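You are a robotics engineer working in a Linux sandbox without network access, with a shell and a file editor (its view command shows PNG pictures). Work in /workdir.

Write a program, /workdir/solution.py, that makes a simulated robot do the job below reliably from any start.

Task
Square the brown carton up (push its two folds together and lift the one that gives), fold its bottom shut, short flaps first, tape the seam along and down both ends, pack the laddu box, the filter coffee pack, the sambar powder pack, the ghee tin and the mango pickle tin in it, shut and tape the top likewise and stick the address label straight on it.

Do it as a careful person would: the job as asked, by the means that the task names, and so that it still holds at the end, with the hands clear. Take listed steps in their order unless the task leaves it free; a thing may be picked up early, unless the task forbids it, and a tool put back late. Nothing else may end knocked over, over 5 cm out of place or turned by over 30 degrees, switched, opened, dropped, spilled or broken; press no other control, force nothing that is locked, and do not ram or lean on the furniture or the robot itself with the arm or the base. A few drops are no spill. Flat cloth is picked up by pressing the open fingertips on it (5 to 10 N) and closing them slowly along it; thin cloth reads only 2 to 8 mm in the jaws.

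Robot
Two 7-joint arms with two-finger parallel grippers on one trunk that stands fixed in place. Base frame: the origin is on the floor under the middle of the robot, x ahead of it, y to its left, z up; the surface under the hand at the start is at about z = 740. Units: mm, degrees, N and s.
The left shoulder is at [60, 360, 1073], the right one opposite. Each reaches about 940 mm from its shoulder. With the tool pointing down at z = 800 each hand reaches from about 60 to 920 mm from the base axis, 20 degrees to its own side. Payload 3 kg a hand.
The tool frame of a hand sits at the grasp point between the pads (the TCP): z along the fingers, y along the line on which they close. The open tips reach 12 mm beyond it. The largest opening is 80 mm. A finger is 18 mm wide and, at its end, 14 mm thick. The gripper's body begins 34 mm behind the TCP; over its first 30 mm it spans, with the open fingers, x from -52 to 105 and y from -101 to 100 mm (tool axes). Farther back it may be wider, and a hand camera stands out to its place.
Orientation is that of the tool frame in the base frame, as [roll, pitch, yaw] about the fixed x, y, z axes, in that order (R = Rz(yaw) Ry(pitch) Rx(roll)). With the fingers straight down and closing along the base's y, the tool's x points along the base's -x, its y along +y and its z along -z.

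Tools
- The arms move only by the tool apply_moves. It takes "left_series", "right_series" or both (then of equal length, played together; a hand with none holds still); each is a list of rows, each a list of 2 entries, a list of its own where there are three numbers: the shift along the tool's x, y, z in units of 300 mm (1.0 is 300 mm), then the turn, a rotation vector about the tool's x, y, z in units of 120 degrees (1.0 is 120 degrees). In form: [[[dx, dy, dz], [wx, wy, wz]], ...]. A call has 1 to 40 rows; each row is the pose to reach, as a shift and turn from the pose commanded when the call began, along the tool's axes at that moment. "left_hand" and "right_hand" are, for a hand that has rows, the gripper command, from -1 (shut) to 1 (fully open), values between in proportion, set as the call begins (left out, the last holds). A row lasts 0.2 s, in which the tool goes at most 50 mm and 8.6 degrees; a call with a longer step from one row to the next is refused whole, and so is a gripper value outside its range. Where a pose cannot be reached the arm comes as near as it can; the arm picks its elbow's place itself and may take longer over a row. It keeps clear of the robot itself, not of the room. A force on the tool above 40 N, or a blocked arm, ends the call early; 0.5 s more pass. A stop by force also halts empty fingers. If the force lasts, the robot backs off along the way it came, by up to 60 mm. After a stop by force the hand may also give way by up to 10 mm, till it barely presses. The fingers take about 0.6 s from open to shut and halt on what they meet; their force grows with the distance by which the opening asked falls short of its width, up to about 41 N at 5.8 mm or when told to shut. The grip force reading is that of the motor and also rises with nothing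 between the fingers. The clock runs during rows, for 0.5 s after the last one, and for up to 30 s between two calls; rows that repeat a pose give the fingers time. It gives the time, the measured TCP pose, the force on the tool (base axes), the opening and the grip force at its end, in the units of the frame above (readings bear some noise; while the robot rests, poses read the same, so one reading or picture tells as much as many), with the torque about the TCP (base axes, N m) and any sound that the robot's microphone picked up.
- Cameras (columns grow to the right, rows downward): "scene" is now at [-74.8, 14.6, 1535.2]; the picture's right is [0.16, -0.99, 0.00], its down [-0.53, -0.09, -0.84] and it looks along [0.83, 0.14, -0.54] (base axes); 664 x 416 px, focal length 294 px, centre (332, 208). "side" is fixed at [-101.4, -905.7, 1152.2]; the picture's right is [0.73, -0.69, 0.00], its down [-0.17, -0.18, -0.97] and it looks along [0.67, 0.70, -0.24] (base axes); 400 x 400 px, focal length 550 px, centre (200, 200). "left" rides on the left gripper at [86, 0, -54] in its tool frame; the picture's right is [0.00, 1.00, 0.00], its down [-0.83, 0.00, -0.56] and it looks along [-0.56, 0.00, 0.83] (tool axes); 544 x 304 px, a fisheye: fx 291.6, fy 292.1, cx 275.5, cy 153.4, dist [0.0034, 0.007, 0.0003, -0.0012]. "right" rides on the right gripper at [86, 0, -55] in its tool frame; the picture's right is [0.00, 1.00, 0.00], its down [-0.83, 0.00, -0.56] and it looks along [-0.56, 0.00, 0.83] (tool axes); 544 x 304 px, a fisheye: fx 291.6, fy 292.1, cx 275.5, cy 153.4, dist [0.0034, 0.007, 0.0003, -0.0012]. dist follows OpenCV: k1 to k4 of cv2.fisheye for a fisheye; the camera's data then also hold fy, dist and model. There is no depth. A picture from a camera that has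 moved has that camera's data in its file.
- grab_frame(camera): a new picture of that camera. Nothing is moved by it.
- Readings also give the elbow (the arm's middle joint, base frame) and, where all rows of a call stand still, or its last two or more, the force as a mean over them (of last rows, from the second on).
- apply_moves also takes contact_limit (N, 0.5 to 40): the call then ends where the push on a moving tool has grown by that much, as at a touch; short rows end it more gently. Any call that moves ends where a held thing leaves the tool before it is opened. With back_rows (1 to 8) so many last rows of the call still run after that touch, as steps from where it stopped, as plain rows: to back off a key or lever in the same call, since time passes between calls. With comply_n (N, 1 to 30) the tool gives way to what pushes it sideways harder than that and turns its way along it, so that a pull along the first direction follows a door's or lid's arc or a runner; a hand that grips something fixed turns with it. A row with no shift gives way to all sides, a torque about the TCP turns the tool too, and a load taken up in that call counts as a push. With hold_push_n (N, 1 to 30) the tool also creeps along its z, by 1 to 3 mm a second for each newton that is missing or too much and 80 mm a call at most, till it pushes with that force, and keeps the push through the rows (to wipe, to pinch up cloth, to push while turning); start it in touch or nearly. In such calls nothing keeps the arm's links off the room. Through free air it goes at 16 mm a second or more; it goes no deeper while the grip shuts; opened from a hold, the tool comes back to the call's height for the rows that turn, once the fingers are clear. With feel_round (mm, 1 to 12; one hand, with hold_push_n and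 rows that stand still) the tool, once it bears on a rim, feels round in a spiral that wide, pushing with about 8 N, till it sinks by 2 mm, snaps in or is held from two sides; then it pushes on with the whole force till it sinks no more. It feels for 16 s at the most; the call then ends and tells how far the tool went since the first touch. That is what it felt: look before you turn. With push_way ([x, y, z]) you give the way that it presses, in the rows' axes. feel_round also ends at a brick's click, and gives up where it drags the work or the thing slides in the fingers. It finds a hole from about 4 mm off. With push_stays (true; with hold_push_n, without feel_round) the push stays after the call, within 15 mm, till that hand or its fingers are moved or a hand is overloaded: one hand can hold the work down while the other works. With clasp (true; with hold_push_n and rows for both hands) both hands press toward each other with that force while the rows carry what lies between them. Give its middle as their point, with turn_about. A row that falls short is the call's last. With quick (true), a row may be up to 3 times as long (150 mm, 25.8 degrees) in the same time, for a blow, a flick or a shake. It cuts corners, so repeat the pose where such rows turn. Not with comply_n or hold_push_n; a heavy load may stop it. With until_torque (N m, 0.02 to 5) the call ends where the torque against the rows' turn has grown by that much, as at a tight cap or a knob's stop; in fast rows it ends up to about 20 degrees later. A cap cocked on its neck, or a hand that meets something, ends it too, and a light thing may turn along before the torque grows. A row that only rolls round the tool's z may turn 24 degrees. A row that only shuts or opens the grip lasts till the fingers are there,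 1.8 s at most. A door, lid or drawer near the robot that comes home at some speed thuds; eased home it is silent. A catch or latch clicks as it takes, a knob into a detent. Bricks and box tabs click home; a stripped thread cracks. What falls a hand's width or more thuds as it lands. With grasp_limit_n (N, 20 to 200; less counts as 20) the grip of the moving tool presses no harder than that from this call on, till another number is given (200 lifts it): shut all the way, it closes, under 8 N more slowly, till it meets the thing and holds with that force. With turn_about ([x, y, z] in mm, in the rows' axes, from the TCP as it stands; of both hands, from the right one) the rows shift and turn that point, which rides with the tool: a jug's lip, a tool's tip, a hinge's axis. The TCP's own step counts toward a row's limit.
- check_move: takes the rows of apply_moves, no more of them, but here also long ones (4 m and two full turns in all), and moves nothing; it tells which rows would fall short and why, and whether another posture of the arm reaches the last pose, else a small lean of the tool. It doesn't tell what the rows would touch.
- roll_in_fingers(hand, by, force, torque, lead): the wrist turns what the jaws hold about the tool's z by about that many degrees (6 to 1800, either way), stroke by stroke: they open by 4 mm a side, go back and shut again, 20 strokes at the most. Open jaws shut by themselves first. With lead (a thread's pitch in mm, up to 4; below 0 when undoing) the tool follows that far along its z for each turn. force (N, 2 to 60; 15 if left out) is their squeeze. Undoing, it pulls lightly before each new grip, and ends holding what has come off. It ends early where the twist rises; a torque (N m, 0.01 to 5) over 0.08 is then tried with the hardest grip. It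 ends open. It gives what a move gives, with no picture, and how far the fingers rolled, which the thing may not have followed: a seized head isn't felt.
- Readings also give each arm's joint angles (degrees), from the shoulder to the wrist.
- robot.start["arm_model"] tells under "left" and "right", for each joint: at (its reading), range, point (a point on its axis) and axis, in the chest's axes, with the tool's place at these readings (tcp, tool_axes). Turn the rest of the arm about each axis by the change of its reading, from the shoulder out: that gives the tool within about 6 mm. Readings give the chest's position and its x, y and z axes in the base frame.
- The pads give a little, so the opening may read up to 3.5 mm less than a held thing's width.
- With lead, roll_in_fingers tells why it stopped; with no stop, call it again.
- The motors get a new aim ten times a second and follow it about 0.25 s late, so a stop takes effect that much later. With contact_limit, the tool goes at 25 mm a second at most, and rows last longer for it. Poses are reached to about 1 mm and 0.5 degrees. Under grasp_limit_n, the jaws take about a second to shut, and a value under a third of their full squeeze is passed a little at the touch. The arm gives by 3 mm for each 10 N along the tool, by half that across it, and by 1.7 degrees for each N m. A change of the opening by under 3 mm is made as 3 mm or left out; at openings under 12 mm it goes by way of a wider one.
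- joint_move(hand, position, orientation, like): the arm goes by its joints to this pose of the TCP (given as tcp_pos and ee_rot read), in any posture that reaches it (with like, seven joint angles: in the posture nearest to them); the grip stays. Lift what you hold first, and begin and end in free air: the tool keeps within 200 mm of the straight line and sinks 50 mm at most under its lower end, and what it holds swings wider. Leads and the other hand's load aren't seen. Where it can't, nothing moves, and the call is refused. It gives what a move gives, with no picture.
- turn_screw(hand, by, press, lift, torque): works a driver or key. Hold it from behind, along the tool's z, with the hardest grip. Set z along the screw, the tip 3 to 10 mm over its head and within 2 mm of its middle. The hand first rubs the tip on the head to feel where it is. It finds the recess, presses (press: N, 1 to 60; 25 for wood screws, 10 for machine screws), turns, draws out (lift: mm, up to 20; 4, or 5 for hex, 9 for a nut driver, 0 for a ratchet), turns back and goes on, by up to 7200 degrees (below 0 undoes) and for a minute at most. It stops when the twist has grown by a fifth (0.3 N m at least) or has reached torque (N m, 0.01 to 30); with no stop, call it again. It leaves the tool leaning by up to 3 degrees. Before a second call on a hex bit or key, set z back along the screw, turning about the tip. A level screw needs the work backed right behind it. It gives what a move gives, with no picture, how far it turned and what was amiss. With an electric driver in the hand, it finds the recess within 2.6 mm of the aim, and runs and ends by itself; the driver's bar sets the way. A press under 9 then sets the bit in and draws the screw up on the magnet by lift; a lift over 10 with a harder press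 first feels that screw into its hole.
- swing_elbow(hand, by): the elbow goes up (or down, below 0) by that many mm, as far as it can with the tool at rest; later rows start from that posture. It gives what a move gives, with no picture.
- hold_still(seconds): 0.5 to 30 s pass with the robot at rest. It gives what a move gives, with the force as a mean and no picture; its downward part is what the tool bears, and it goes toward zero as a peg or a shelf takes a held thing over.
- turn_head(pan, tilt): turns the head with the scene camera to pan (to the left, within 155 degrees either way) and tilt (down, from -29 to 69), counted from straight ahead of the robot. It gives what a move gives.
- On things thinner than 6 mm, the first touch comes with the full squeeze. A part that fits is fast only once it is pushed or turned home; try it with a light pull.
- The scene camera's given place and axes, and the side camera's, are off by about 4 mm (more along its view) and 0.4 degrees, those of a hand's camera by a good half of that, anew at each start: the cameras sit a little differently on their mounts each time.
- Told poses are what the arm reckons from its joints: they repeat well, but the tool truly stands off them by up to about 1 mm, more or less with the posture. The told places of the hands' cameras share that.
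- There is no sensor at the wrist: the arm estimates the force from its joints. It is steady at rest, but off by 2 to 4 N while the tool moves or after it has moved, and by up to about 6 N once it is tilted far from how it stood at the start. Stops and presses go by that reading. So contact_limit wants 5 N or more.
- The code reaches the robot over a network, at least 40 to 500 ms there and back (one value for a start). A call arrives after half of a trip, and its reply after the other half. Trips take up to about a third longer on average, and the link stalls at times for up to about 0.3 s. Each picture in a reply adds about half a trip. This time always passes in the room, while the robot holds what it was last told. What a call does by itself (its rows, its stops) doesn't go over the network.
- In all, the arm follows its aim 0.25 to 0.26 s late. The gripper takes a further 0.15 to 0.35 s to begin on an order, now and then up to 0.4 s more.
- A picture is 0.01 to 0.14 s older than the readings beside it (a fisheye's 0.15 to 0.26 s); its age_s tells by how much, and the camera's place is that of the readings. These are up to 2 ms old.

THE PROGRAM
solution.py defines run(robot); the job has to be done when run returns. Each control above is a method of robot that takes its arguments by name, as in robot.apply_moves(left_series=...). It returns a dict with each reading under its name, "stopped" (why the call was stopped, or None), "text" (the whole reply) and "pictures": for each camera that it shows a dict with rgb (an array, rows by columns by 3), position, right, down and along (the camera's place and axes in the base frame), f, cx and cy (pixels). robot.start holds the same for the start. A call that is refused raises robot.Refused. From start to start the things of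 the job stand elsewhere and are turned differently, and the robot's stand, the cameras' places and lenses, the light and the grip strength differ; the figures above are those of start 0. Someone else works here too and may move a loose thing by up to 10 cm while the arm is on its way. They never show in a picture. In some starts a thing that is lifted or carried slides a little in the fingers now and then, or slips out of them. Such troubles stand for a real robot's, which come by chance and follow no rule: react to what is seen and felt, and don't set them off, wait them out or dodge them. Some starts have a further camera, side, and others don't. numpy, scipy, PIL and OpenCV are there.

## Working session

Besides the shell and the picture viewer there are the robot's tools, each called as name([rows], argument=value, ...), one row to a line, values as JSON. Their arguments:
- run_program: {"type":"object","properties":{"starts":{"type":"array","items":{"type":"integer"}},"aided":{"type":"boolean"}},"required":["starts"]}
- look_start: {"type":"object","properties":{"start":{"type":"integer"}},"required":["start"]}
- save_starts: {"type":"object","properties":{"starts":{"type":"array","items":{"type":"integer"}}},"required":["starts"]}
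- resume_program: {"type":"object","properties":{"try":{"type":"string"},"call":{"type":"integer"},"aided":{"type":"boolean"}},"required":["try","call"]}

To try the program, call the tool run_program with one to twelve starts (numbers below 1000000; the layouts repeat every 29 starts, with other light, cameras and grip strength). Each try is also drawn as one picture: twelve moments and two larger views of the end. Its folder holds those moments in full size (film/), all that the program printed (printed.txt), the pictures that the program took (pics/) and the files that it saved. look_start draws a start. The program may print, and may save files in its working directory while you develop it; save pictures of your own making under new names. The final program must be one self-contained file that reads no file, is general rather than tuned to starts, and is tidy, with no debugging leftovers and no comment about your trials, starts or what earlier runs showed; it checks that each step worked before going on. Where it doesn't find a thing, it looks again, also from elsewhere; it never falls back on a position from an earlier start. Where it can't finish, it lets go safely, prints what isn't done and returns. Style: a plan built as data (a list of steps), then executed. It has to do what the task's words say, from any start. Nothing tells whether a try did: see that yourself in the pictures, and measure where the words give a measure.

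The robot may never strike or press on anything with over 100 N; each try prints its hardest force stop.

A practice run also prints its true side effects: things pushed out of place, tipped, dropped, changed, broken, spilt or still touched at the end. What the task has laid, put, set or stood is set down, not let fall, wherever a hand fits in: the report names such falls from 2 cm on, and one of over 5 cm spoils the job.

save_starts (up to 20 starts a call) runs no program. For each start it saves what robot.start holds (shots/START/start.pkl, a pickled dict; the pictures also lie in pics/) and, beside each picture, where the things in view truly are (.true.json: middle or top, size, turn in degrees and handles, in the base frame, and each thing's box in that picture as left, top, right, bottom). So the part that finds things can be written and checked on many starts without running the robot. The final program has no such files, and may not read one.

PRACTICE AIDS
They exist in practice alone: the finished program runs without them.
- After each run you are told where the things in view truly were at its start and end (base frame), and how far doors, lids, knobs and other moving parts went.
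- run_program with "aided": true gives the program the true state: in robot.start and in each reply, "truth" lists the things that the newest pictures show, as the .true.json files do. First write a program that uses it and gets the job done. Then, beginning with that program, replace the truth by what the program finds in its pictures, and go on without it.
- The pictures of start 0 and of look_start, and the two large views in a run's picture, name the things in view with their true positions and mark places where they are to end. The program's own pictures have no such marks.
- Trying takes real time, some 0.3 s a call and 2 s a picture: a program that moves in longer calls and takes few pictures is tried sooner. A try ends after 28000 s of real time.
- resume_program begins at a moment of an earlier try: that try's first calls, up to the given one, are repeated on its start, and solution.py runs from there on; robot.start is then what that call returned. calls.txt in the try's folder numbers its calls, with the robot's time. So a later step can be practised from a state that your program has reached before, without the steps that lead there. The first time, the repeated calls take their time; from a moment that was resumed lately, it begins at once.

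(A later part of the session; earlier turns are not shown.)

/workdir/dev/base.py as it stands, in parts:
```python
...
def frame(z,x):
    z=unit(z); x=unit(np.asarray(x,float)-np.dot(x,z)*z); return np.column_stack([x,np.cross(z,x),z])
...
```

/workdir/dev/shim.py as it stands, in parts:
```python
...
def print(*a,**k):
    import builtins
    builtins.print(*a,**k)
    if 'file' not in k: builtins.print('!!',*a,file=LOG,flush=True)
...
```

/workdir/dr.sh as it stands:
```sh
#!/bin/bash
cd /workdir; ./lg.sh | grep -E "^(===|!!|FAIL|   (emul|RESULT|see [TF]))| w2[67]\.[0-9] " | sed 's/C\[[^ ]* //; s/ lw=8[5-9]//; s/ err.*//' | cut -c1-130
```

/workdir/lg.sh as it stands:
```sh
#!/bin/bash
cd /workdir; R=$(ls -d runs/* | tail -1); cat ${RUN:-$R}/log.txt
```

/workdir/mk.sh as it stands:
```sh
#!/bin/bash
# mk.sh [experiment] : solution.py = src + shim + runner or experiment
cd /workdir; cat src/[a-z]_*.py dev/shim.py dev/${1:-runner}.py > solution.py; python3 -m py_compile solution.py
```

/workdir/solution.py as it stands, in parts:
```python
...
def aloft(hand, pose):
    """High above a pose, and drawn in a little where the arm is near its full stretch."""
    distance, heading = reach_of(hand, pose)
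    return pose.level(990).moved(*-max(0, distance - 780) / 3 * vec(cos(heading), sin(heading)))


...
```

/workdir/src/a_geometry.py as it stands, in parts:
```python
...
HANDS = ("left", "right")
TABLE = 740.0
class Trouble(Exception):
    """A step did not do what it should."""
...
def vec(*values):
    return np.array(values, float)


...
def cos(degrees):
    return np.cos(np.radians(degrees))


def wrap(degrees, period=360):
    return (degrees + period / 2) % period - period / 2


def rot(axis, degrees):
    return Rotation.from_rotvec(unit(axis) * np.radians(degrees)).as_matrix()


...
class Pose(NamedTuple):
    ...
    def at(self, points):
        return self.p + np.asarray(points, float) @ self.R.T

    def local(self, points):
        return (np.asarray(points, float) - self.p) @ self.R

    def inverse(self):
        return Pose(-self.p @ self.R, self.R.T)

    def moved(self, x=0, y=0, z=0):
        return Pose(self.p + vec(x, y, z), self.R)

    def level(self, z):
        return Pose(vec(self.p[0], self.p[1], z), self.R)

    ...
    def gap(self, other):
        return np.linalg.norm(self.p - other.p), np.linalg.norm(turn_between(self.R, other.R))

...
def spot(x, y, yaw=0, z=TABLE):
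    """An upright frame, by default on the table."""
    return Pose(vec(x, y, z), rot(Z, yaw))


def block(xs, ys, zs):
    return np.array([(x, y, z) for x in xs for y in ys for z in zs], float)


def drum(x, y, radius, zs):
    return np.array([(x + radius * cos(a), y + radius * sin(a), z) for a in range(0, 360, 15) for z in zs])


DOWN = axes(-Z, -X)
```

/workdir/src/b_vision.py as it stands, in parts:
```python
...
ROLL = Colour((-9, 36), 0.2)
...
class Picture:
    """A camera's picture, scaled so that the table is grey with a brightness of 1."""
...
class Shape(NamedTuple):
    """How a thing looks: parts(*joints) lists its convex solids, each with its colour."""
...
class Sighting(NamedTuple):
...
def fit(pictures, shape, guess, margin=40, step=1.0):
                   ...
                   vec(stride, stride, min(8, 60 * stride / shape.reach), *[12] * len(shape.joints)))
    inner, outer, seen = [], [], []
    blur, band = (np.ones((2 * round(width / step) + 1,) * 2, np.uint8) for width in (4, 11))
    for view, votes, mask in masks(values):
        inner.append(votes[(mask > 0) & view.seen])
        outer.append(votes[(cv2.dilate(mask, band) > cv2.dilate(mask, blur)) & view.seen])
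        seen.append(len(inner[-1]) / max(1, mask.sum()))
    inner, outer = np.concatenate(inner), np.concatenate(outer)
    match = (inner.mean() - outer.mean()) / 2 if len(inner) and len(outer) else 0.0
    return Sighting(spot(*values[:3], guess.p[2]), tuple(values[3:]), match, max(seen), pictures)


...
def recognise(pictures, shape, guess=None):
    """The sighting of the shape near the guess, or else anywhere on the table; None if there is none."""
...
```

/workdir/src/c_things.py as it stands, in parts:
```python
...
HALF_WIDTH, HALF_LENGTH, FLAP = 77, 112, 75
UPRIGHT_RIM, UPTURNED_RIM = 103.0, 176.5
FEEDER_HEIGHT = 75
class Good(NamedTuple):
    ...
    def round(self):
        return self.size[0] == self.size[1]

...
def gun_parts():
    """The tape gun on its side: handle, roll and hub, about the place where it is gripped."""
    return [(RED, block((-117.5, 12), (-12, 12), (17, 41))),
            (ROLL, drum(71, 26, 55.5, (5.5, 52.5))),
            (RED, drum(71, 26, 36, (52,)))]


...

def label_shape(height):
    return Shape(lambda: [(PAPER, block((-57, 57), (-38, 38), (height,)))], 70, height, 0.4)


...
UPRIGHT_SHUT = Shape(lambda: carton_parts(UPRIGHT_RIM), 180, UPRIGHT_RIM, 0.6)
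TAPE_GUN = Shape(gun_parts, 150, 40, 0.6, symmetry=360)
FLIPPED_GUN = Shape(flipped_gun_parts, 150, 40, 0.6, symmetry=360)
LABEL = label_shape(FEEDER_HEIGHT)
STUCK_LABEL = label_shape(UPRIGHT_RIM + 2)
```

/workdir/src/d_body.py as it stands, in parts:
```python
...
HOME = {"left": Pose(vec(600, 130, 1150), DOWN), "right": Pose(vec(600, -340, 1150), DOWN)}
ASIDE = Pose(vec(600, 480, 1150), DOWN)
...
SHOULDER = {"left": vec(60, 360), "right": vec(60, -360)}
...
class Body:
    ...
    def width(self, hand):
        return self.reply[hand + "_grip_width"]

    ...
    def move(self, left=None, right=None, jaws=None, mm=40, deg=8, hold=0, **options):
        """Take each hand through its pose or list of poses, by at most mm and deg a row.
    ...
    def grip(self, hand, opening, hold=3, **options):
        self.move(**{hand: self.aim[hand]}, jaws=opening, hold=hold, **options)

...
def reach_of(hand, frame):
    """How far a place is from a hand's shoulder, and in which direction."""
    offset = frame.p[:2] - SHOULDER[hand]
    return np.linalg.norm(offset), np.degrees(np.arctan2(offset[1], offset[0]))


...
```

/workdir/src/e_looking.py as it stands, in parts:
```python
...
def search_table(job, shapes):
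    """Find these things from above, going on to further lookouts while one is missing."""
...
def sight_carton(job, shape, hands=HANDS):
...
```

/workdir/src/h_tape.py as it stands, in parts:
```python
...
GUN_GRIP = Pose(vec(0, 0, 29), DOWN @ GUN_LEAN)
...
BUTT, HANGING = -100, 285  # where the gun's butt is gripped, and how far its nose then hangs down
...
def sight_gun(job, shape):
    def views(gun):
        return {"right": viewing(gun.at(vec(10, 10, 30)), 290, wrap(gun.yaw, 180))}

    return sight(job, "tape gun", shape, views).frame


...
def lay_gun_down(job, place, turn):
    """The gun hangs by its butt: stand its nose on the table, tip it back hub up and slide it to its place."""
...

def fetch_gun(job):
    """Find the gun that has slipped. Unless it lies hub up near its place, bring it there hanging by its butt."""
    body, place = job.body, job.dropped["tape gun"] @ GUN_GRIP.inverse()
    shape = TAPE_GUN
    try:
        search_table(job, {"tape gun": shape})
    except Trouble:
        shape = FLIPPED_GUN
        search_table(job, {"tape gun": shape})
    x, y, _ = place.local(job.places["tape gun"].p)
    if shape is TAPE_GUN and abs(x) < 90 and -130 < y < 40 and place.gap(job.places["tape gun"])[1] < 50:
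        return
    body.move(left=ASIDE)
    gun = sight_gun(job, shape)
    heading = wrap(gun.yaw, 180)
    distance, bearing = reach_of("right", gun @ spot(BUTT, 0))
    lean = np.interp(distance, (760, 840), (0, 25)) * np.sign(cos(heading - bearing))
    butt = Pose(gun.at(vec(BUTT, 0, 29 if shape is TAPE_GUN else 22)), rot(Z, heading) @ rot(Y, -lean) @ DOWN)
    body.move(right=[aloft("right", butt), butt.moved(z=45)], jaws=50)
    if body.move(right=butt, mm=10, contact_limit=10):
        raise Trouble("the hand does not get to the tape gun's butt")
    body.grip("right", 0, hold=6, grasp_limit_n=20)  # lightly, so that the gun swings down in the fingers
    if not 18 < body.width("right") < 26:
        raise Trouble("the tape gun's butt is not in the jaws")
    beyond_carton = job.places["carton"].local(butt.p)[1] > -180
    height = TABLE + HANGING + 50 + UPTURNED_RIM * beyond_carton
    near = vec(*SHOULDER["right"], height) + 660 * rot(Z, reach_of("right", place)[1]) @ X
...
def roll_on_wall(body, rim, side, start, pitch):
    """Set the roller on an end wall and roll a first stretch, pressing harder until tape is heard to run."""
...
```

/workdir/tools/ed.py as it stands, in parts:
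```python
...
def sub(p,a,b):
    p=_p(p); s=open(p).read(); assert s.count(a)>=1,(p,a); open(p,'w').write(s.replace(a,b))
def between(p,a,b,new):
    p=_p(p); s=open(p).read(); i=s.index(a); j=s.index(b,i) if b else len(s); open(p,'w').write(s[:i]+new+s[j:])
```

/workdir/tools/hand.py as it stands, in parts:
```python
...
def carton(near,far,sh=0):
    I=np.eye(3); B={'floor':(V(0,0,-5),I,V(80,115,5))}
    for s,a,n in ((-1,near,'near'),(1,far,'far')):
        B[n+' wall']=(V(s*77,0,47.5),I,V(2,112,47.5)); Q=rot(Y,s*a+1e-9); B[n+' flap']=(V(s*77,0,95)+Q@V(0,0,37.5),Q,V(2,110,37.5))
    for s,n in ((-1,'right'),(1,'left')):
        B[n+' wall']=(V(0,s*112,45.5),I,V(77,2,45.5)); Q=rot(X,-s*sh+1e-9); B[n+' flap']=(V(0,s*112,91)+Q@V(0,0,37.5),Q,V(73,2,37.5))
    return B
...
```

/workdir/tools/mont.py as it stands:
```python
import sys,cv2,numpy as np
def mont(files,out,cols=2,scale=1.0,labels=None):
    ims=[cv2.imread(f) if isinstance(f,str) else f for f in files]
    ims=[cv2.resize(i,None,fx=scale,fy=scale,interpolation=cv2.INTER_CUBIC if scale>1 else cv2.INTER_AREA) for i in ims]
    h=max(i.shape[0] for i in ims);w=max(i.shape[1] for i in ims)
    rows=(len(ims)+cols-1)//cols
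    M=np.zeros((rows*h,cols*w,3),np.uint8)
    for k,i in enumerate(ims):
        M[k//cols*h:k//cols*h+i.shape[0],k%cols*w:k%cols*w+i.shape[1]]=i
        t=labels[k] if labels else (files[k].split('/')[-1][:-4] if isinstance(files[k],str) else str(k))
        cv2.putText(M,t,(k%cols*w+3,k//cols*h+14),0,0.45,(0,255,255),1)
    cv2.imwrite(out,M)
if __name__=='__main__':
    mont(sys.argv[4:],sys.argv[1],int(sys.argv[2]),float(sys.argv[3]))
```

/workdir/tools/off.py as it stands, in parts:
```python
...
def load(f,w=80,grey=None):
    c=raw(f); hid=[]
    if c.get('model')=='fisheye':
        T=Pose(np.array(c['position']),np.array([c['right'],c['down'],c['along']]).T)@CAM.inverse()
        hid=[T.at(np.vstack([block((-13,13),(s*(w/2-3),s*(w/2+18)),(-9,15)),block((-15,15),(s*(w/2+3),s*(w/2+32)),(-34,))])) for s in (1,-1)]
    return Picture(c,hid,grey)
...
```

View /tmp/m.png

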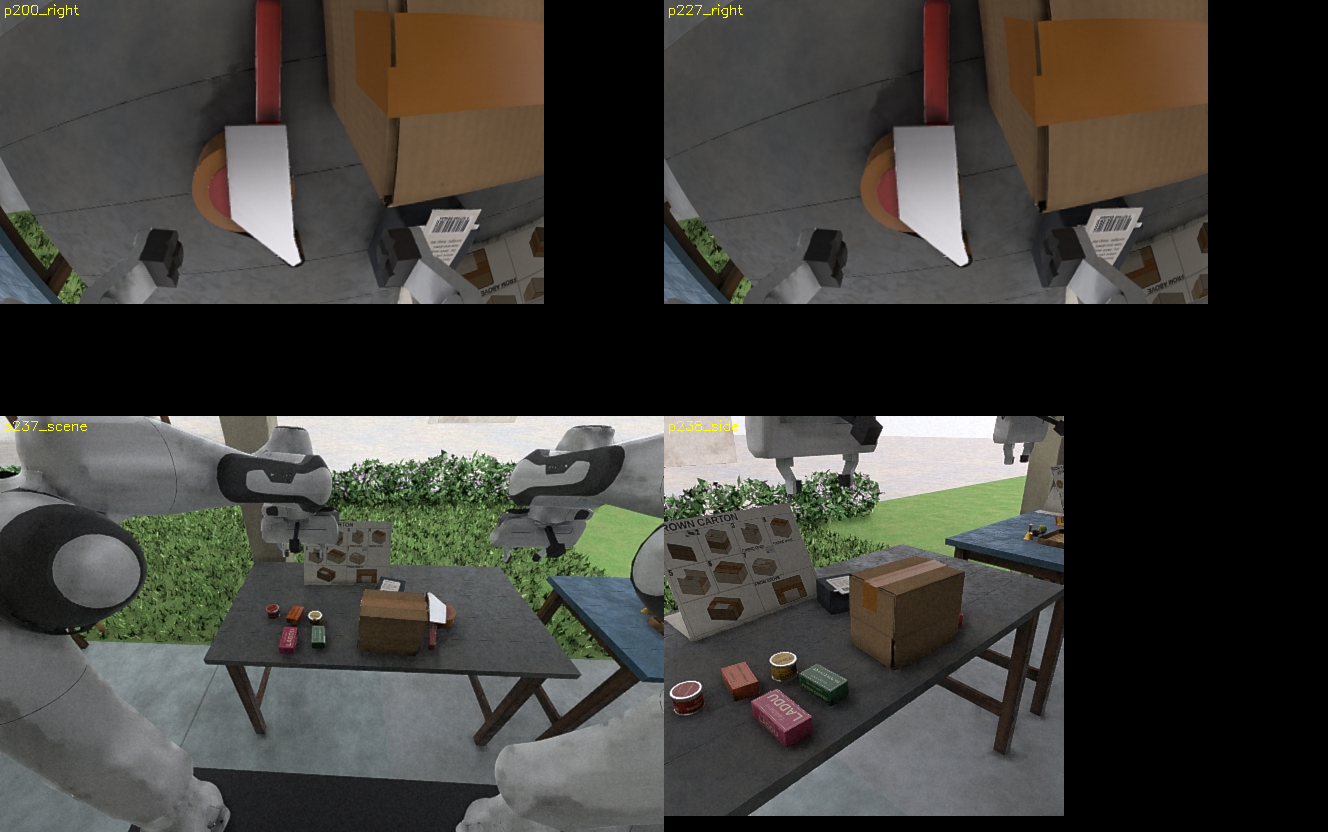

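```bash
cd /workdir; grep -l "left the tool" runs/*/log.txt | while read f; do echo "== $f"; grep -n "left the tool" $f | grep -v '!!' | cut -d: -f1 | while read n; do sed -n "$((n-1)),$((n))p" $f | sed 's/C\[[^ ]* //; s/ [a-z]*=[-0-9]*//g; s/: the held.*//' | cut -c1-150; done; done 2>/dev/null | head -120
```

```text
== runs/070_start13/log.txt
#256 L[608,235,773] w49.0 g18 | 
#257 L[607,234,953] e[-2,-1,-37]/0 q[-18,7,29,138,-10,16,-172] | fil[607,239,758]-17 stopped in row 9 (left hand)
== runs/074_start37/log.txt
#200 L[766,112,777] w53.5 g18 | 
#201 L[765,111,851] e[0,0,-139]/0 q[2,51,23,80,-24,49,-163] | stopped in row 4 (left hand)
== runs/075_start32/log.txt
#86 (lF[0,4,19]) R[722,-489,770] w22.0 g24 |  
#87 (lF[-1,0,9]) R[722,-489,863] e[0,1,-106]/0 q[-16,32,5,113,7,18,-21] | red[749,-488,769]21 stopped in row 5 (right hand)
#300 (lF[5,2,18]) R[718,-490,769] w22.0 g24 |  red[748,-471,769]3 
#301 (lF[-2,0,8]) R[718,-490,841] e[0,0,-128]/0 q[-18,34,7,113,4,15,-19] | stopped in row 4 (right hand)
== runs/079_start29/log.txt
#102 (lF[5,3,20]) R[758,-537,969] F[1,0,-5] |  red[784,-514,969]12 
#103 (lF[2,0,9]) R[681,-421,1080] | stopped in row 9 (right hand)
== runs/079_start30/log.txt
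   handle 0.63359016
#88 R[778,-531,892] e[0,0,-77]/0 q[-12,38,-1,97,2,27,-3] | red[786,-522,769]7 stopped in row 7 (right hand)
== runs/079_start60/log.txt
#107 R[640,-396,1261] F[1,-1,-6] |  red[638,-415,1233]-102t89 
#108 R[645,-399,1240] e[-99,110,446]/167 q[52,-27,-51,130,-123,27,-65] |  stopped in row 3 (right hand)
== runs/080_start29/log.txt
[-0.02, 0.19, 0.03] 22.1 210.0
#106 (lF[3,1,9]) R[708,-460,1042] | stopped in row 3 (right hand)
heard: thud
stopped in row 3 (right hand)
== runs/085_start29/log.txt
#27 R[680,-421,1081] |  red[710,-413,1063]-8t50 
#28 R[729,-503,1006] e[-23,40,212]/17 q[0,20,-11,109,-11,34,-12] |  red[727,-590,769]47 stopped in row 8 (right hand)
== runs/085_start60/log.txt
   handle 0.66088873
#39 R[749,-508,855] e[-1,0,-114]/0 q[-11,37,-1,105,9,20,-15] |  red[782,-501,769]1 stopped in row 5 (right hand)
== runs/091_start87/log.txt
   gripped [-1.   0.8  0. ] 0.96 0.53
#174 L[622,235,947] e[0,0,-43]/0 q[0,9,12,134,-21,19,-147] | stopped in row 9 (left hand)
#249 R[600,-419,1149] | 
#250 L[723,-37,990] e[52,123,122]/13 q[22,41,17,75,-33,57,-134] | sam[737,8,755]8 stopped in row 12 (left hand)
   handle 0.6518796
#416 (lF[-5,2,10]) R[748,-541,858] e[0,-1,-111]/0 q[-24,38,9,102,8,24,-36] | red[770,-536,769]24 stopped in row 5 (right hand)
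== runs/091_start88/log.txt
#107 R[642,-392,1136] |  red[640,-412,1107]-98t90 
#108 R[766,-525,965] e[0,0,171]/0 q[112,-60,-106,94,-71,58,34] |  red[695,-537,768]73t175 stopped in row 35 (right hand)
== runs/091_start92/log.txt
   gripped [2.5 1.2 0. ] 0.98 0.59
#232 L[780,220,852] e[0,0,-138]/0 q[-4,43,16,96,-21,26,-168] | stopped in row 5 (left hand)
== runs/091_start94/log.txt
#107 R[644,-377,1137] F[-1,-1,-5] | red[648,-382,977]88t90 
#108 R[665,-402,1104] e[-135,40,310]/95 q[19,2,-10,126,-92,60,4] | red[634,-362,769]-19t180 stopped in row 16 (right hand)
== runs/091_start95/log.txt
   gripped [ 0.5 -1.9  0. ] 0.98 0.54
#160 L[624,256,991] | stopped in row 10 (left hand)
   handle 0.61129886
#308 R[746,-538,848] e[-1,0,-121]/0 q[-24,39,10,103,7,22,-34] | stopped in row 4 (right hand)
   handle 0.6255643
#332 (lF[-3,1,8]) R[753,-537,970] | red[749,-603,769]24 stopped in row 10 (right hand)
```

```bash
cd /workdir; cat > /tmp/e.py <<'E'
exec(open('/workdir/tools/ed.py').read())
between('h_tape','def fetch_gun(job):','    body.move(right=[aloft("right", butt), butt.moved(z=45)], jaws=50)','''def swing_handle_out(job, gun):
    """Hook the gun's handle with shut fingers and swing it away from the carton."""
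    body, floor = job.body, job.places["carton"]
    side = int(np.sign(floor.local(gun.p)[1]))
    inward = -side * np.sign((gun.R[:, 1] @ floor.R[:, 1]))
    start, end = (floor.local(gun.at(vec(x, y * inward, 33))) for x, y in ((-75, 33), (-55, -60)))
    start[1] = side * max(side * start[1], HALF_LENGTH + 35)
    turn = rot(X, -side * 10) @ rot(Z, -side * 90) @ DOWN
    hand, other = HANDS[::side]
    hooked, drawn = floor @ Pose(start, turn), floor @ Pose(end, turn)
    body.move(**{other: HOME[other].moved(y=-200 * side)})
    body.move(**{hand: [hooked.level(1020), hooked.moved(z=40)]}, jaws=0)
    body.move(**{hand: hooked}, mm=10, contact_limit=8)
    body.move(**{hand: drawn.level(body.aim[hand].p[2])}, mm=10)
    body.move(**{hand: drawn.level(1020)})
    body.move(**{hand: HOME[hand]}, jaws=80)


def clear_butt(job, shape):
    """The frame of the gun and the right hand's pose on its butt, once the carton leaves room for that."""
    outline = np.vstack([block((-33, 33), np.linspace(-106, 106, 9), (-34,)), block((-56, 104), (-22, 22), (-34,))])
    for _ in range(4):
        job.body.move(left=ASIDE)
        gun = sight_gun(job, shape)
        heading = wrap(gun.yaw, 180)
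        distance, bearing = reach_of("right", gun @ spot(BUTT, 0))
        lean = np.interp(distance, (760, 840), (0, 25)) * np.sign(cos(heading - bearing))
        butt = Pose(gun.at(vec(BUTT, 0, 29 if shape is TAPE_GUN else 22)), rot(Z, heading) @ rot(Y, -lean) @ DOWN)
        if (np.abs(job.places["carton"].local(butt.at(outline))[:, :2]) > (85, 120)).any(1).all():
            return gun, butt
        swing_handle_out(job, gun)
    raise Trouble("the tape gun lies too close to the carton")


def fetch_gun(job, carton):
    """Find the gun that has slipped. Unless it lies hub up near its place, bring it there hanging by its butt."""
    body, place = job.body, job.dropped["tape gun"] @ GUN_GRIP.inverse()
    shape = TAPE_GUN
    try:
        search_table(job, {"tape gun": shape})
    except Trouble:
        shape = FLIPPED_GUN
        search_table(job, {"tape gun": shape})
    x, y, _ = place.local(job.places["tape gun"].p)
    if shape is TAPE_GUN and abs(x) < 90 and -130 < y < 30 and place.gap(job.places["tape gun"])[1] < 45:
        return
    sight_carton(job, carton)
    gun, butt = clear_butt(job, shape)
    heading = wrap(gun.yaw, 180)
''')
sub('h_tape','        fetch_gun(job)\n','        fetch_gun(job, shape)\n')
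E
cat tools/ed.py; python3 /tmp/e.py; sed -n '/^def fetch_gun/,/^def roll_on/p' src/h_tape.py | tail -25; ./mk.sh exp
```

```text
import glob
def _p(p): return '/workdir/'+p if '/' in p else glob.glob(f'/workdir/src/{p}*')[0]
def sub(p,a,b):
    p=_p(p); s=open(p).read(); assert s.count(a)>=1,(p,a); open(p,'w').write(s.replace(a,b))
def between(p,a,b,new):
    p=_p(p); s=open(p).read(); i=s.index(a); j=s.index(b,i) if b else len(s); open(p,'w').write(s[:i]+new+s[j:])
    if shape is TAPE_GUN and abs(x) < 90 and -130 < y < 30 and place.gap(job.places["tape gun"])[1] < 45:
        return
    sight_carton(job, carton)
    gun, butt = clear_butt(job, shape)
    heading = wrap(gun.yaw, 180)
    body.move(right=[aloft("right", butt), butt.moved(z=45)], jaws=50)
    if body.move(right=butt, mm=10, contact_limit=10):
        raise Trouble("the hand does not get to the tape gun's butt")
    body.grip("right", 0, hold=6, grasp_limit_n=20)  # lightly, so that the gun swings down in the fingers
    if not 18 < body.width("right") < 26:
        raise Trouble("the tape gun's butt is not in the jaws")
    beyond_carton = job.places["carton"].local(butt.p)[1] > -180
    height = TABLE + HANGING + 50 + UPTURNED_RIM * beyond_carton
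    near = vec(*SHOULDER["right"], height) + 660 * rot(Z, reach_of("right", place)[1]) @ X
    body.move(right=[aloft("right", butt).level(height), Pose(near, butt.R)], mm=15)
    hub_behind = (abs(wrap(gun.yaw - heading)) > 90) == (shape is TAPE_GUN)
    if hub_behind:  # the wrist does not quite make the half turn
        place = spot(*place.p[:2], min(place.yaw, -15))
    turn = rot(Z, 180 * hub_behind) @ DOWN
    spin = np.linspace(heading - 180 * hub_behind, place.yaw, 4)
    body.move(right=[Pose(near, rot(Z, yaw) @ rot(Y, 20) @ turn) for yaw in spin])
    lay_gun_down(job, place, turn)


def roll_on_wall(body, rim, side, start, pitch):
```

resume_program(try="091_start92", call=158, aided=true)

```text
start 92: the program ran to its end; ended at 506 s after 103 calls; force stops 0; side effects: none; picture: runs/099_start92/film.png
truly, at the start (base frame, mm): brown carton middle [678.0, -94.0, 742.0], turned -96.0 degrees; laddu box middle [629.0, 221.0, 757.0], turned -1.0 degrees; brown carton inside top [634.0, -90.0, 818.0], turned -96.0 degrees; filter coffee pack middle [651.0, 107.0, 758.0], turned 5.0 degrees; sambar powder pack middle [868.0, 180.0, 755.0], turned 28.0 degrees; ghee tin middle [756.0, 130.0, 760.0], turned -103.0 degrees; mango pickle tin middle [889.0, 64.0, 760.0], turned -63.0 degrees; address label middle [914.0, -191.0, 815.0], turned -107.0 degrees; brown carton back bottom flap middle [574.0, -234.0, 751.0], turned to 0.0 degrees (shut 90.0, open 0.0); brown carton right bottom flap middle [575.0, -270.0, 744.0], turned to -0.0 degrees (shut 90.0, open 0.0); brown carton back wall middle [663.0, -243.0, 751.0], turned to 178.0 degrees (shut 90.0, open 0.0); brown carton back top flap middle [751.0, -252.0, 751.0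], turned to 0.0 degrees (shut 90.0, open 0.0); brown carton front bottom flap middle [590.0, -85.0, 742.0], turned to 0.0 degrees (shut 90.0, open 0.0); brown carton left bottom flap middle [597.0, -51.0, 748.0], turned to 0.0 degrees (shut 90.0, open 0.0); brown carton left wall middle [681.0, -59.0, 748.0], turned to 2.0 degrees (shut 90.0, open 0.0); brown carton front top flap middle [766.0, -103.0, 742.0], turned to 0.0 degrees (shut 90.0, open 0.0)
truly, at the end (base frame, mm): brown carton middle [589.0, -179.0, 866.0], turned -94.0 degrees; laddu box middle [629.0, 221.0, 757.0], turned -1.0 degrees; brown carton inside top [665.0, -184.0, 911.0], turned -94.0 degrees; filter coffee pack middle [651.0, 107.0, 758.0], turned 5.0 degrees; sambar powder pack middle [782.0, 218.0, 755.0], turned -12.0 degrees; ghee tin middle [756.0, 130.0, 760.0], turned -103.0 degrees; mango pickle tin middle [793.0, 319.0, 760.0], turned -46.0 degrees; address label middle [914.0, -191.0, 815.0], turned -107.0 degrees; brown carton right bottom flap middle [661.0, -260.0, 913.0], turned to 90.0 degrees (shut 90.0, open 0.0); brown carton right wall middle [658.0, -298.0, 866.0], turned to 88.4 degrees (shut 90.0, open 0.0); brown carton left bottom flap middle [669.0, -113.0, 913.0], turned to 90.0 degrees (shut 90.0, open 0.0); brown carton left wall middle [673.0, -75.0, 866.0], turned to 88.4 degrees (shut 90.0, open 0.0); brown carton front bottom flap middle [627.0, -182.0, 917.0], turned to 90.3 degrees (shut 90.0, open 0.0); brown carton back bottom flap middle [704.0, -191.0, 917.0], turned to 90.3 degrees (shut 90.0, open 0.0); red tape gun middle [749.0, -508.0, 789.0], turned -13.0 degrees; brown carton right top flap middle [658.0, -298.0, 782.0], turned to 0.0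 degrees (shut 90.0, open 0.0)
truly, parts that move: brown carton back bottom flap turns from 90 (shut) to 0 (open) degrees: 0 at the start, 0 to 90.3 on the way, 90.3 at the end; brown carton right bottom flap turns from 90 (shut) to 0 (open) degrees: -0 at the start, -0 to 90 on the way, 90 at the end; brown carton back wall turns from 90 (shut) to 0 (open) degrees: 178 at the start, 91.6 to 178 on the way, 91.6 at the end; brown carton back top flap turns from 90 (shut) to 0 (open) degrees: 0 at the start, 0 to 1.5 on the way, 1.5 at the end; brown carton front bottom flap turns from 90 (shut) to 0 (open) degrees: 0 at the start, 0 to 90.3 on the way, 90.3 at the end; brown carton left bottom flap turns from 90 (shut) to 0 (open) degrees: 0 at the start, 0 to 90 on the way, 90 at the end; brown carton left wall turns from 90 (shut) to 0 (open) degrees: 2 at the start, 2 to 88.4 on the way, 88.4 at the end; brown carton front top flap turns from 90 (shut) to 0 (open) degrees: 0 at the start, 0 to 1.3 on the way, 1.3 at the end
Trouble in 'tape the bottom': the tape gun is not to be seen at its place
Trouble in 'tape the bottom': the tape gun is not to be seen at its place
```

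```bash
cd /workdir; ./dr.sh
```

```text
=== DROP ['flip', 740, -520, 110]
   see TAPE_GUN [732,-478] -7.1  m0.85 s1.00  
#170 R[740,-520,1040] w27.0 |  red[749,-508,789]-13t90  heard: thud
   emulated 0.0
   see FLIPPED_GUN NONE [('[733,-478]', 0.4, np.float64(1.0)), ('[734,-478]', 0.38, np.float64(1.0))]
!! Trouble in 'tape the bottom': the tape gun is not to be seen at its place
   see FLIPPED_GUN NONE [('[731,-477]', 0.41, np.float64(1.0)), ('[732,-478]', 0.39, np.float64(1.0))]
!! Trouble in 'tape the bottom': the tape gun is not to be seen at its place
   RESULT False ([749.0, -508.0, 789.0], -13.0, 90)
```

```bash
cd /workdir; ls runs/099_start92/*right.png | tr '\n' ' '; f=$(ls runs/099_start92/*right.png); python3 tools/mont.py /tmp/m.png 2 1 $(echo "$f" | tail -3) $(ls runs/097*/*right.png | tail -1)
```

```text
runs/099_start92/p161_right.png runs/099_start92/p166_right.png runs/099_start92/p172_right.png runs/099_start92/p185_right.png runs/099_start92/p188_right.png runs/099_start92/p191_right.png runs/099_start92/p197_right.png runs/099_start92/p200_right.png runs/099_start92/p203_right.png runs/099_start92/p207_right.png runs/099_start92/p210_right.png runs/099_start92/p221_right.png runs/099_start92/p226_right.png runs/099_start92/p229_right.png runs/099_start92/p232_right.png runs/099_start92/p238_right.png runs/099_start92/p241_right.png runs/099_start92/p244_right.png runs/099_start92/p248_right.png runs/099_start92/p251_right.png runs/099_start92/p259_right.png 
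```

View /tmp/m.png

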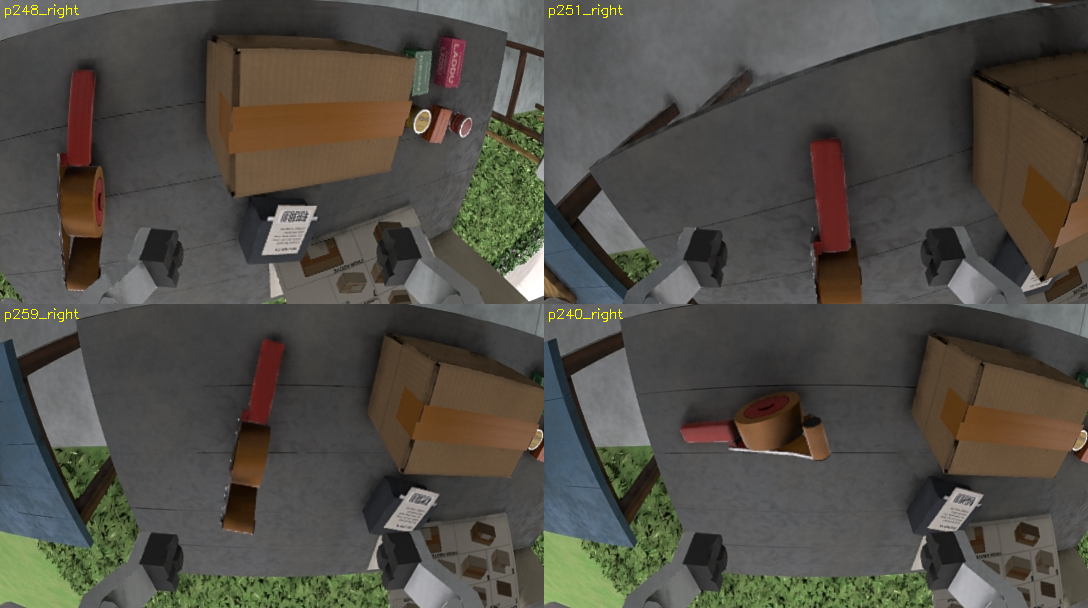

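```bash
cd /workdir; cat tools/off.py; cat > /tmp/e.py <<'E'
exec(open('/workdir/tools/ed.py').read())
sub('c_things','def label_shape(height):','''def standing_gun_parts():
    """The tape gun on its edge, resting on its roll and its butt."""
    stance = Pose(vec(0, -29, 54), rot(Y, -21.3) @ rot(X, -90))
    return [(colour, stance.at(solid)) for colour, solid in gun_parts()[:2] + [(ROLL, drum(173, -33, 13, (5, 53)))]]


def label_shape(height):''')
sub('c_things','LABEL = label_shape(FEEDER_HEIGHT)','STANDING_GUN = Shape(standing_gun_parts, 150, 40, 0.6, symmetry=360)\nLABEL = label_shape(FEEDER_HEIGHT)')
E
python3 /tmp/e.py; cat > /tmp/t.py <<'E'
exec(open('/workdir/tools/off.py').read())
print([(s.min(0).round(),s.max(0).round()) for c,s in standing_gun_parts()])
import glob
for r,ns in (('099_start92',[161,185,188,191,221,248,251,259]),('098_start92',[185,188,191,200,236]),('097_start92',[240])):
    for n in ns:
        f=f'/workdir/runs/{r}/p{n:03d}_right'
        d=json.load(open(f+'.json')); d['rgb']=cv2.imread(f+'.png')[:,:,::-1]
        p=Picture(d,(),np.array(d['grey'],np.float32))
        out=[]
        for sh in (TAPE_GUN,STANDING_GUN,FLIPPED_GUN):
            s=recognise([p],sh._replace(least_match=0.2))
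            out.append('-' if s is None else f"{s.frame.p[:2].round()} {s.frame.yaw:.0f} m{s.match:.2f} s{s.seen:.2f}")
        print(r,n,' | '.join(out))
E
python3 /tmp/t.py
```

```text
import sys,glob,json,pickle,time,os
sys.path.insert(0,'/workdir/tools')
from mont import mont
for f in sorted(glob.glob('/workdir/src/[a-y]_*.py')): exec(compile(open(f).read(),f,'exec'))
np.set_printoptions(precision=1,suppress=True,linewidth=200)
def ii(a): return '['+','.join(str(int(round(x))) for x in a)+']'
def raw(f):
    c=json.load(open(f+'.json')); c['rgb']=cv2.imread(f+'.png')[:,:,::-1]; return c
CAM=Pose(vec(86,0,-54.5),np.column_stack([Y,vec(-.826,0,-.5635),vec(-.5635,0,.826)]))
def load(f,w=80,grey=None):
    c=raw(f); hid=[]
    if c.get('model')=='fisheye':
        T=Pose(np.array(c['position']),np.array([c['right'],c['down'],c['along']]).T)@CAM.inverse()
        hid=[T.at(np.vstack([block((-13,13),(s*(w/2-3),s*(w/2+18)),(-9,15)),block((-15,15),(s*(w/2+3),s*(w/2+32)),(-34,))])) for s in (1,-1)]
    return Picture(c,hid,grey)
def truth(n):
    T={}
    for f in glob.glob(f'/workdir/shots/{n}/pics/*.true.json'):
        d=json.load(open(f))
        for t in (d if isinstance(d,list) else d['things']): T[t['name']]=t
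    return T
def draw(pic,shape,s,step=1.0,margin=30):
    v=Overhead(pic,s.frame.at(vec(0,0,shape.height)),shape.reach+margin,step)
    im=cv2.cvtColor(v.hsv,cv2.COLOR_HSV2BGR); im=np.clip(im*80,0,255).astype(np.uint8); im[~v.seen]//=3
    parts=shape.parts(*(s.joints or shape.joints))
    for col in {c for c,_ in parts}:
        m=v.outline([s.frame.at(p) for c,p in parts if c==col]); cv2.drawContours(im,cv2.findContours(m,cv2.RETR_LIST,1)[0],-1,(255,255,0),1)
    return im
def run_dir(n=None):
    if n is None: return sorted(glob.glob('/workdir/runs/*'))[-1]
    a,_,b=str(n).partition(':'); return sorted(glob.glob(f'/workdir/runs/{int(a):03d}_start'+(b or '*')))[-1]
def rpic(R,n):
    f=glob.glob(f'{R}/p{n:03d}_*.json')[0][:-5]; c=json.load(open(f+'.json'))
    return load(f,c['w'],np.array(c['grey'],np.float32) if c['grey'] else None)
def rtruth(R,n): return {t['name']:t for t in json.load(open(f'{R}/truth_{n:03d}.json'))}
[(array([-114.,  -12.,    0.]), array([16., 12., 70.])), (array([ 20., -24.,   0.]), array([131.,  24., 111.])), (array([136., -24., 135.]), array([162.,  24., 161.]))]
099_start92 161 [ 733. -478.] -7 m0.85 s1.00 | [ 638. -465.] 172 m0.87 s1.00 | [ 629. -465.] 172 m0.89 s1.00
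099_start92 185 [787. 308.] -119 m0.47 s0.98 | [ 713. -499.] -11 m0.75 s1.00 | [ 592. -477.] 173 m0.47 s1.00
099_start92 188 [ 723. -511.] -21 m0.36 s1.00 | [ 975. -549.] 171 m0.67 s1.00 | [ 744. -477.] 8 m0.41 s1.00
099_start92 191 [ 721. -516.] -25 m0.53 s1.00 | [ 713. -497.] -12 m0.74 s1.00 | [ 600. -467.] 161 m0.78 s1.00
099_start92 221 [786. 308.] -120 m0.49 s0.97 | [ 713. -499.] -11 m0.74 s1.00 | [ 592. -476.] 172 m0.48 s1.00
099_start92 248 [790. -14.] 143 m0.22 s1.00 | [ 713. -497.] -11 m0.75 s1.00 | [ 593. -472.] 170 m0.40 s1.00
099_start92 251 [ 719. -265.] 33 m0.30 s1.00 | [ 697. -496.] -11 m0.77 s1.00 | [ 732. -478.] 6 m0.39 s1.00
099_start92 259 [ 722. -511.] -21 m0.36 s1.00 | [ 712. -496.] -15 m0.75 s1.00 | [ 587. -483.] 179 m0.44 s1.00
098_start92 185 [786. 307.] -119 m0.47 s0.98 | [767. 234.] -113 m0.41 s1.00 | [ 733. -383.] -11 m0.89 s1.00
098_start92 188 [ 746. -265.] 35 m0.28 s1.00 | [ 777. -283.] 157 m0.23 s1.00 | [ 730. -380.] -10 m0.80 s1.00
098_start92 191 - | [ 628. -348.] 162 m0.78 s1.00 | [ 734. -381.] -12 m0.93 s1.00
098_start92 200 - | [ 628. -348.] 167 m0.96 s0.92 | [ 619. -347.] 168 m0.98 s1.00
098_start92 236 [ 716. -380.] -35 m0.37 s1.00 | [ 787. -249.] 167 m0.24 s1.00 | [ 730. -355.] -14 m0.81 s1.00
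097_start92 240 [ 756. -624.] 90 m0.50 s1.00 | [ 736. -622.] 103 m0.76 s1.00 | [ 754. -735.] -95 m0.42 s1.00
```

```bash
cd /workdir; cat > /tmp/e.py <<'E'
exec(open('/workdir/tools/ed.py').read())
sub('b_vision','''    match = (inner.mean() - outer.mean()) / 2 if len(inner) and len(outer) else 0.0
    return Sighting(spot(*values[:3], guess.p[2]), tuple(values[3:]), match, max(seen), pictures)''','''    match = (inner.mean() - outer.mean()) / 2 if len(inner) and len(outer) else 0.0
    seen = np.reshape(seen, (len(maps), -1)).min(1).max()
    return Sighting(spot(*values[:3], guess.p[2]), tuple(values[3:]), match, seen, pictures)''')
E
python3 /tmp/e.py; python3 /tmp/t.py
```

```text
[(array([-114.,  -12.,    0.]), array([16., 12., 70.])), (array([ 20., -24.,   0.]), array([131.,  24., 111.])), (array([136., -24., 135.]), array([162.,  24., 161.]))]
099_start92 161 [ 733. -478.] -7 m0.85 s0.99 | [ 711. -471.] -3 m0.58 s0.85 | [ 795. -489.] -154 m0.30 s1.00
099_start92 185 [ 722. -515.] -24 m0.45 s1.00 | [ 713. -499.] -11 m0.75 s1.00 | [ 747. -489.] 3 m0.38 s1.00
099_start92 188 [ 723. -511.] -21 m0.36 s1.00 | [ 975. -549.] 171 m0.67 s1.00 | [ 744. -477.] 8 m0.41 s1.00
099_start92 191 [ 721. -516.] -25 m0.53 s1.00 | [ 713. -497.] -12 m0.74 s1.00 | [ 745. -498.] -3 m0.37 s1.00
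099_start92 221 [ 721. -515.] -24 m0.45 s1.00 | [ 713. -499.] -11 m0.74 s1.00 | [ 749. -489.] 3 m0.39 s1.00
099_start92 248 [790. -14.] 143 m0.22 s1.00 | [ 713. -497.] -11 m0.75 s1.00 | [ 744. -487.] 2 m0.37 s1.00
099_start92 251 [ 719. -265.] 33 m0.30 s1.00 | [ 697. -496.] -11 m0.77 s0.90 | [ 732. -478.] 6 m0.39 s1.00
099_start92 259 [ 722. -511.] -21 m0.36 s1.00 | [ 712. -496.] -15 m0.75 s1.00 | [ 743. -507.] -16 m0.26 s1.00
098_start92 185 [786. 307.] -119 m0.47 s0.64 | [767. 234.] -113 m0.41 s0.99 | [ 733. -383.] -11 m0.89 s1.00
098_start92 188 [ 746. -265.] 35 m0.28 s1.00 | [ 777. -283.] 157 m0.23 s1.00 | [ 730. -380.] -10 m0.80 s1.00
098_start92 191 [780. 308.] -109 m0.41 s0.89 | [770. 251.] -104 m0.48 s1.00 | [ 734. -381.] -12 m0.93 s1.00
098_start92 200 [813. -11.] -117 m0.24 s1.00 | [ 786. -298.] 97 m0.40 s1.00 | [ 736. -372.] -12 m0.92 s1.00
098_start92 236 [ 716. -380.] -35 m0.37 s1.00 | [ 787. -249.] 167 m0.24 s1.00 | [ 730. -355.] -14 m0.81 s1.00
097_start92 240 [ 756. -624.] 90 m0.50 s1.00 | [ 736. -622.] 103 m0.76 s1.00 | [ 754. -735.] -95 m0.42 s1.00
```

```bash
cd /workdir; cat > /tmp/e.py <<'E'
exec(open('/workdir/tools/ed.py').read())
sub('c_things','TAPE_GUN = Shape(gun_parts, 150, 40, 0.6,','TAPE_GUN = Shape(gun_parts, 150, 40, 0.68,')
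between('h_tape','def clear_butt(job, shape):','def roll_on_wall(','''def find_gun(job):
    """The shape in which the gun that has slipped is now to be seen."""
    for shape in (TAPE_GUN, FLIPPED_GUN, STANDING_GUN):
        with suppress(Trouble):
            search_table(job, {"tape gun": shape})
            sight_gun(job, shape)
            return shape
    raise Trouble("cannot find the tape gun")


def grip_butt(job, shape):
    """Grip the gun's butt lightly, so that the gun can swing in the fingers; first make room for the hand."""
    body = job.body
    outline = np.vstack([block((-33, 33), np.linspace(-106, 106, 9), (-34,)), block((-56, 104), (-22, 22), (-34,))])
    for _ in range(4):
        body.move(left=ASIDE)
        gun = sight_gun(job, shape)
        heading = wrap(gun.yaw, 180)
        distance, bearing = reach_of("right", gun @ spot(BUTT, 0))
        lean = np.interp(distance, (760, 840), (0, 25)) * np.sign(cos(heading - bearing))
        butt = Pose(gun.at(vec(BUTT, 0, 29 if shape is TAPE_GUN else 20)), rot(Z, heading) @ rot(Y, -lean) @ DOWN)
        if (np.abs(job.places["carton"].local(butt.at(outline))[:, :2]) > (85, 120)).any(1).all():
            break
        swing_handle_out(job, gun)
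    else:
        raise Trouble("the tape gun lies too close to the carton")
    body.move(right=[aloft("right", butt), butt.moved(z=45)], jaws=50)
    if body.move(right=butt, mm=10, contact_limit=10):
        raise Trouble("the hand does not get to the tape gun's butt")
    body.grip("right", 0, hold=6, grasp_limit_n=20)
    if not 18 < body.width("right") < 26:
        raise Trouble("the tape gun's butt is not in the jaws")


def tip_gun_over(job):
    """The gun stands on its edge and is held by its butt: tip it onto its side, away from the carton."""
    body, butt, gun = job.body, job.body.aim["right"], job.places["tape gun"]
    away = np.sign(gun.local(job.places["carton"].p)[1])
    tipped = Pose(butt.p + Z * 50, rot(gun.R[:, 0], 45 * away) @ butt.R)
    body.move(right=[butt.moved(z=20), tipped], mm=10, deg=5)
    body.grip("right", 60)
    body.move(right=[tipped.moved(*-70 * tipped.R[:, 2]), butt.level(1020)])


def hang_gun_back(job, place, flipped):
    """Lift the gun by its butt, turn it as it hangs, and lay it hub up in its place."""
    body, butt, gun = job.body, job.body.aim["right"], job.places["tape gun"]
    heading = wrap(gun.yaw, 180)
    beyond_carton = job.places["carton"].local(butt.p)[1] > -180
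    height = TABLE + HANGING + 50 + UPTURNED_RIM * beyond_carton
    near = vec(*SHOULDER["right"], height) + 660 * rot(Z, reach_of("right", place)[1]) @ X
    body.move(right=[aloft("right", butt).level(height), Pose(near, butt.R)], mm=15)
    hub_behind = (abs(wrap(gun.yaw - heading)) > 90) != flipped
    if hub_behind:  # the wrist does not quite make the half turn
        place = spot(*place.p[:2], min(place.yaw, -15))
    turn = rot(Z, 180 * hub_behind) @ DOWN
    spin = np.linspace(heading - 180 * hub_behind, place.yaw, 4)
    body.move(right=[Pose(near, rot(Z, yaw) @ rot(Y, 20) @ turn) for yaw in spin])
    lay_gun_down(job, place, turn)


def fetch_gun(job, carton):
    """Get the gun that has slipped to lie hub up near its place."""
    place = job.dropped["tape gun"] @ GUN_GRIP.inverse()
    for _ in range(4):
        shape = find_gun(job)
        x, y, _ = place.local(job.places["tape gun"].p)
        if shape is TAPE_GUN and abs(x) < 90 and -130 < y < 30 and place.gap(job.places["tape gun"])[1] < 45:
            return
        sight_carton(job, carton)
        grip_butt(job, shape)
        if shape is STANDING_GUN:
            tip_gun_over(job)
        else:
            hang_gun_back(job, place, shape is FLIPPED_GUN)
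    raise Trouble("the tape gun does not come to lie at its place")


''')
E
python3 /tmp/e.py; ./mk.sh exp
```

```text
(no output)
```

resume_program(try="091_start92", call=158, aided=true)

```text
start 92: the program ran to its end; ended at 687 s after 200 calls; force stops 0; side effects: none; picture: runs/100_start92/film.png
truly, at the start (base frame, mm): brown carton middle [678.0, -94.0, 742.0], turned -96.0 degrees; laddu box middle [629.0, 221.0, 757.0], turned -1.0 degrees; brown carton inside top [634.0, -90.0, 818.0], turned -96.0 degrees; filter coffee pack middle [651.0, 107.0, 758.0], turned 5.0 degrees; sambar powder pack middle [868.0, 180.0, 755.0], turned 28.0 degrees; ghee tin middle [756.0, 130.0, 760.0], turned -103.0 degrees; mango pickle tin middle [889.0, 64.0, 760.0], turned -63.0 degrees; address label middle [914.0, -191.0, 815.0], turned -107.0 degrees; brown carton back bottom flap middle [574.0, -234.0, 751.0], turned to 0.0 degrees (shut 90.0, open 0.0); brown carton right bottom flap middle [575.0, -270.0, 744.0], turned to -0.0 degrees (shut 90.0, open 0.0); brown carton back wall middle [663.0, -243.0, 751.0], turned to 178.0 degrees (shut 90.0, open 0.0); brown carton back top flap middle [751.0, -252.0, 751.0], turned to 0.0 degrees (shut 90.0, open 0.0); brown carton front bottom flap middle [590.0, -85.0, 742.0], turned to 0.0 degrees (shut 90.0, open 0.0); brown carton left bottom flap middle [597.0, -51.0, 748.0], turned to 0.0 degrees (shut 90.0, open 0.0); brown carton left wall middle [681.0, -59.0, 748.0], turned to 2.0 degrees (shut 90.0, open 0.0); brown carton front top flap middle [766.0, -103.0, 742.0], turned to 0.0 degrees (shut 90.0, open 0.0)
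truly, at the end (base frame, mm): brown carton middle [593.0, -108.0, 866.0], turned -90.0 degrees; laddu box middle [629.0, 221.0, 757.0], turned -1.0 degrees; brown carton inside top [670.0, -107.0, 911.0], turned -90.0 degrees; filter coffee pack middle [651.0, 107.0, 758.0], turned 5.0 degrees; sambar powder pack middle [782.0, 218.0, 755.0], turned -12.0 degrees; ghee tin middle [756.0, 130.0, 760.0], turned -103.0 degrees; mango pickle tin middle [793.0, 319.0, 760.0], turned -46.0 degrees; address label middle [914.0, -191.0, 815.0], turned -107.0 degrees; brown carton left bottom flap middle [669.0, -36.0, 913.0], turned to 90.0 degrees (shut 90.0, open 0.0); brown carton left wall middle [669.0, 2.0, 866.0], turned to 88.4 degrees (shut 90.0, open 0.0); brown carton front bottom flap middle [631.0, -108.0, 917.0], turned to 90.3 degrees (shut 90.0, open 0.0); brown carton back bottom flap middle [708.0, -111.0, 917.0], turned to 90.3 degrees (shut 90.0, open 0.0); red tape gun middle [662.0, -480.0, 789.0], turned 91.0 degrees; brown carton right bottom flap middle [671.0, -183.0, 913.0], turned to 90.0 degrees (shut 90.0, open 0.0); brown carton right wall middle [670.0, -221.0, 866.0], turned to 88.4 degrees (shut 90.0, open 0.0); brown carton left top flap middle [669.0, 2.0, 782.0], turned to 0.0 degrees (shut 90.0, open 0.0)
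truly, parts that move: brown carton back bottom flap turns from 90 (shut) to 0 (open) degrees: 0 at the start, 0 to 90.3 on the way, 90.3 at the end; brown carton right bottom flap turns from 90 (shut) to 0 (open) degrees: -0 at the start, -0 to 90 on the way, 90 at the end; brown carton back wall turns from 90 (shut) to 0 (open) degrees: 178 at the start, 91.6 to 178 on the way, 91.6 at the end; brown carton back top flap turns from 90 (shut) to 0 (open) degrees: 0 at the start, 0 to 1.5 on the way, 1.5 at the end; brown carton front bottom flap turns from 90 (shut) to 0 (open) degrees: 0 at the start, 0 to 90.3 on the way, 90.3 at the end; brown carton left bottom flap turns from 90 (shut) to 0 (open) degrees: 0 at the start, 0 to 90 on the way, 90 at the end; brown carton left wall turns from 90 (shut) to 0 (open) degrees: 2 at the start, 2 to 88.4 on the way, 88.4 at the end; brown carton front top flap turns from 90 (shut) to 0 (open) degrees: 0 at the start, 0 to 1.3 on the way, 1.3 at the end
Trouble in 'tape the bottom': the tape gun's butt is not in the jaws
Trouble in 'tape the bottom': the tape gun's butt is not in the jaws
```

```bash
cd /workdir; ./dr.sh
```

```text
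=== DROP ['flip', 740, -520, 110]
   see TAPE_GUN [732,-478] -7.1  m0.85 s0.99  
!! the arm stopped: stopped in row 9 (right hand): the held thing left the tool; the commanded pose is now the measured one
   emulated 0.0
   see TAPE_GUN [701,-482] 16.7  m0.86 s0.99  
   see TAPE_GUN [700,-482] 16.7  m0.86 s1.00  
   RESULT True None
=== DROP 5
   see TAPE_GUN [729,-476] -6.8  m0.85 s0.98  
#214 R[720,-472,946] F[-4,0,3] w27.7 |  red[711,-470,879]105t76 
   emulated 22.0
   RESULT True None
=== DROP [-180, -45]
   see TAPE_GUN [759,-479] -6.6  m0.86 s0.99  MOVED 31
   see TAPE_GUN [760,-478] -6.5  m0.86 s1.00  
#249 R[659,-387,1047] F[-3,1,2] w27.0 |  red[664,-480,789]91t90  heard: thud
   emulated 0.0
!! Trouble in 'tape the bottom': the tape gun's butt is not in the jaws
!! Trouble in 'tape the bottom': the tape gun's butt is not in the jaws
   RESULT False ([662.0, -480.0, 789.0], 91.0, 90)
```

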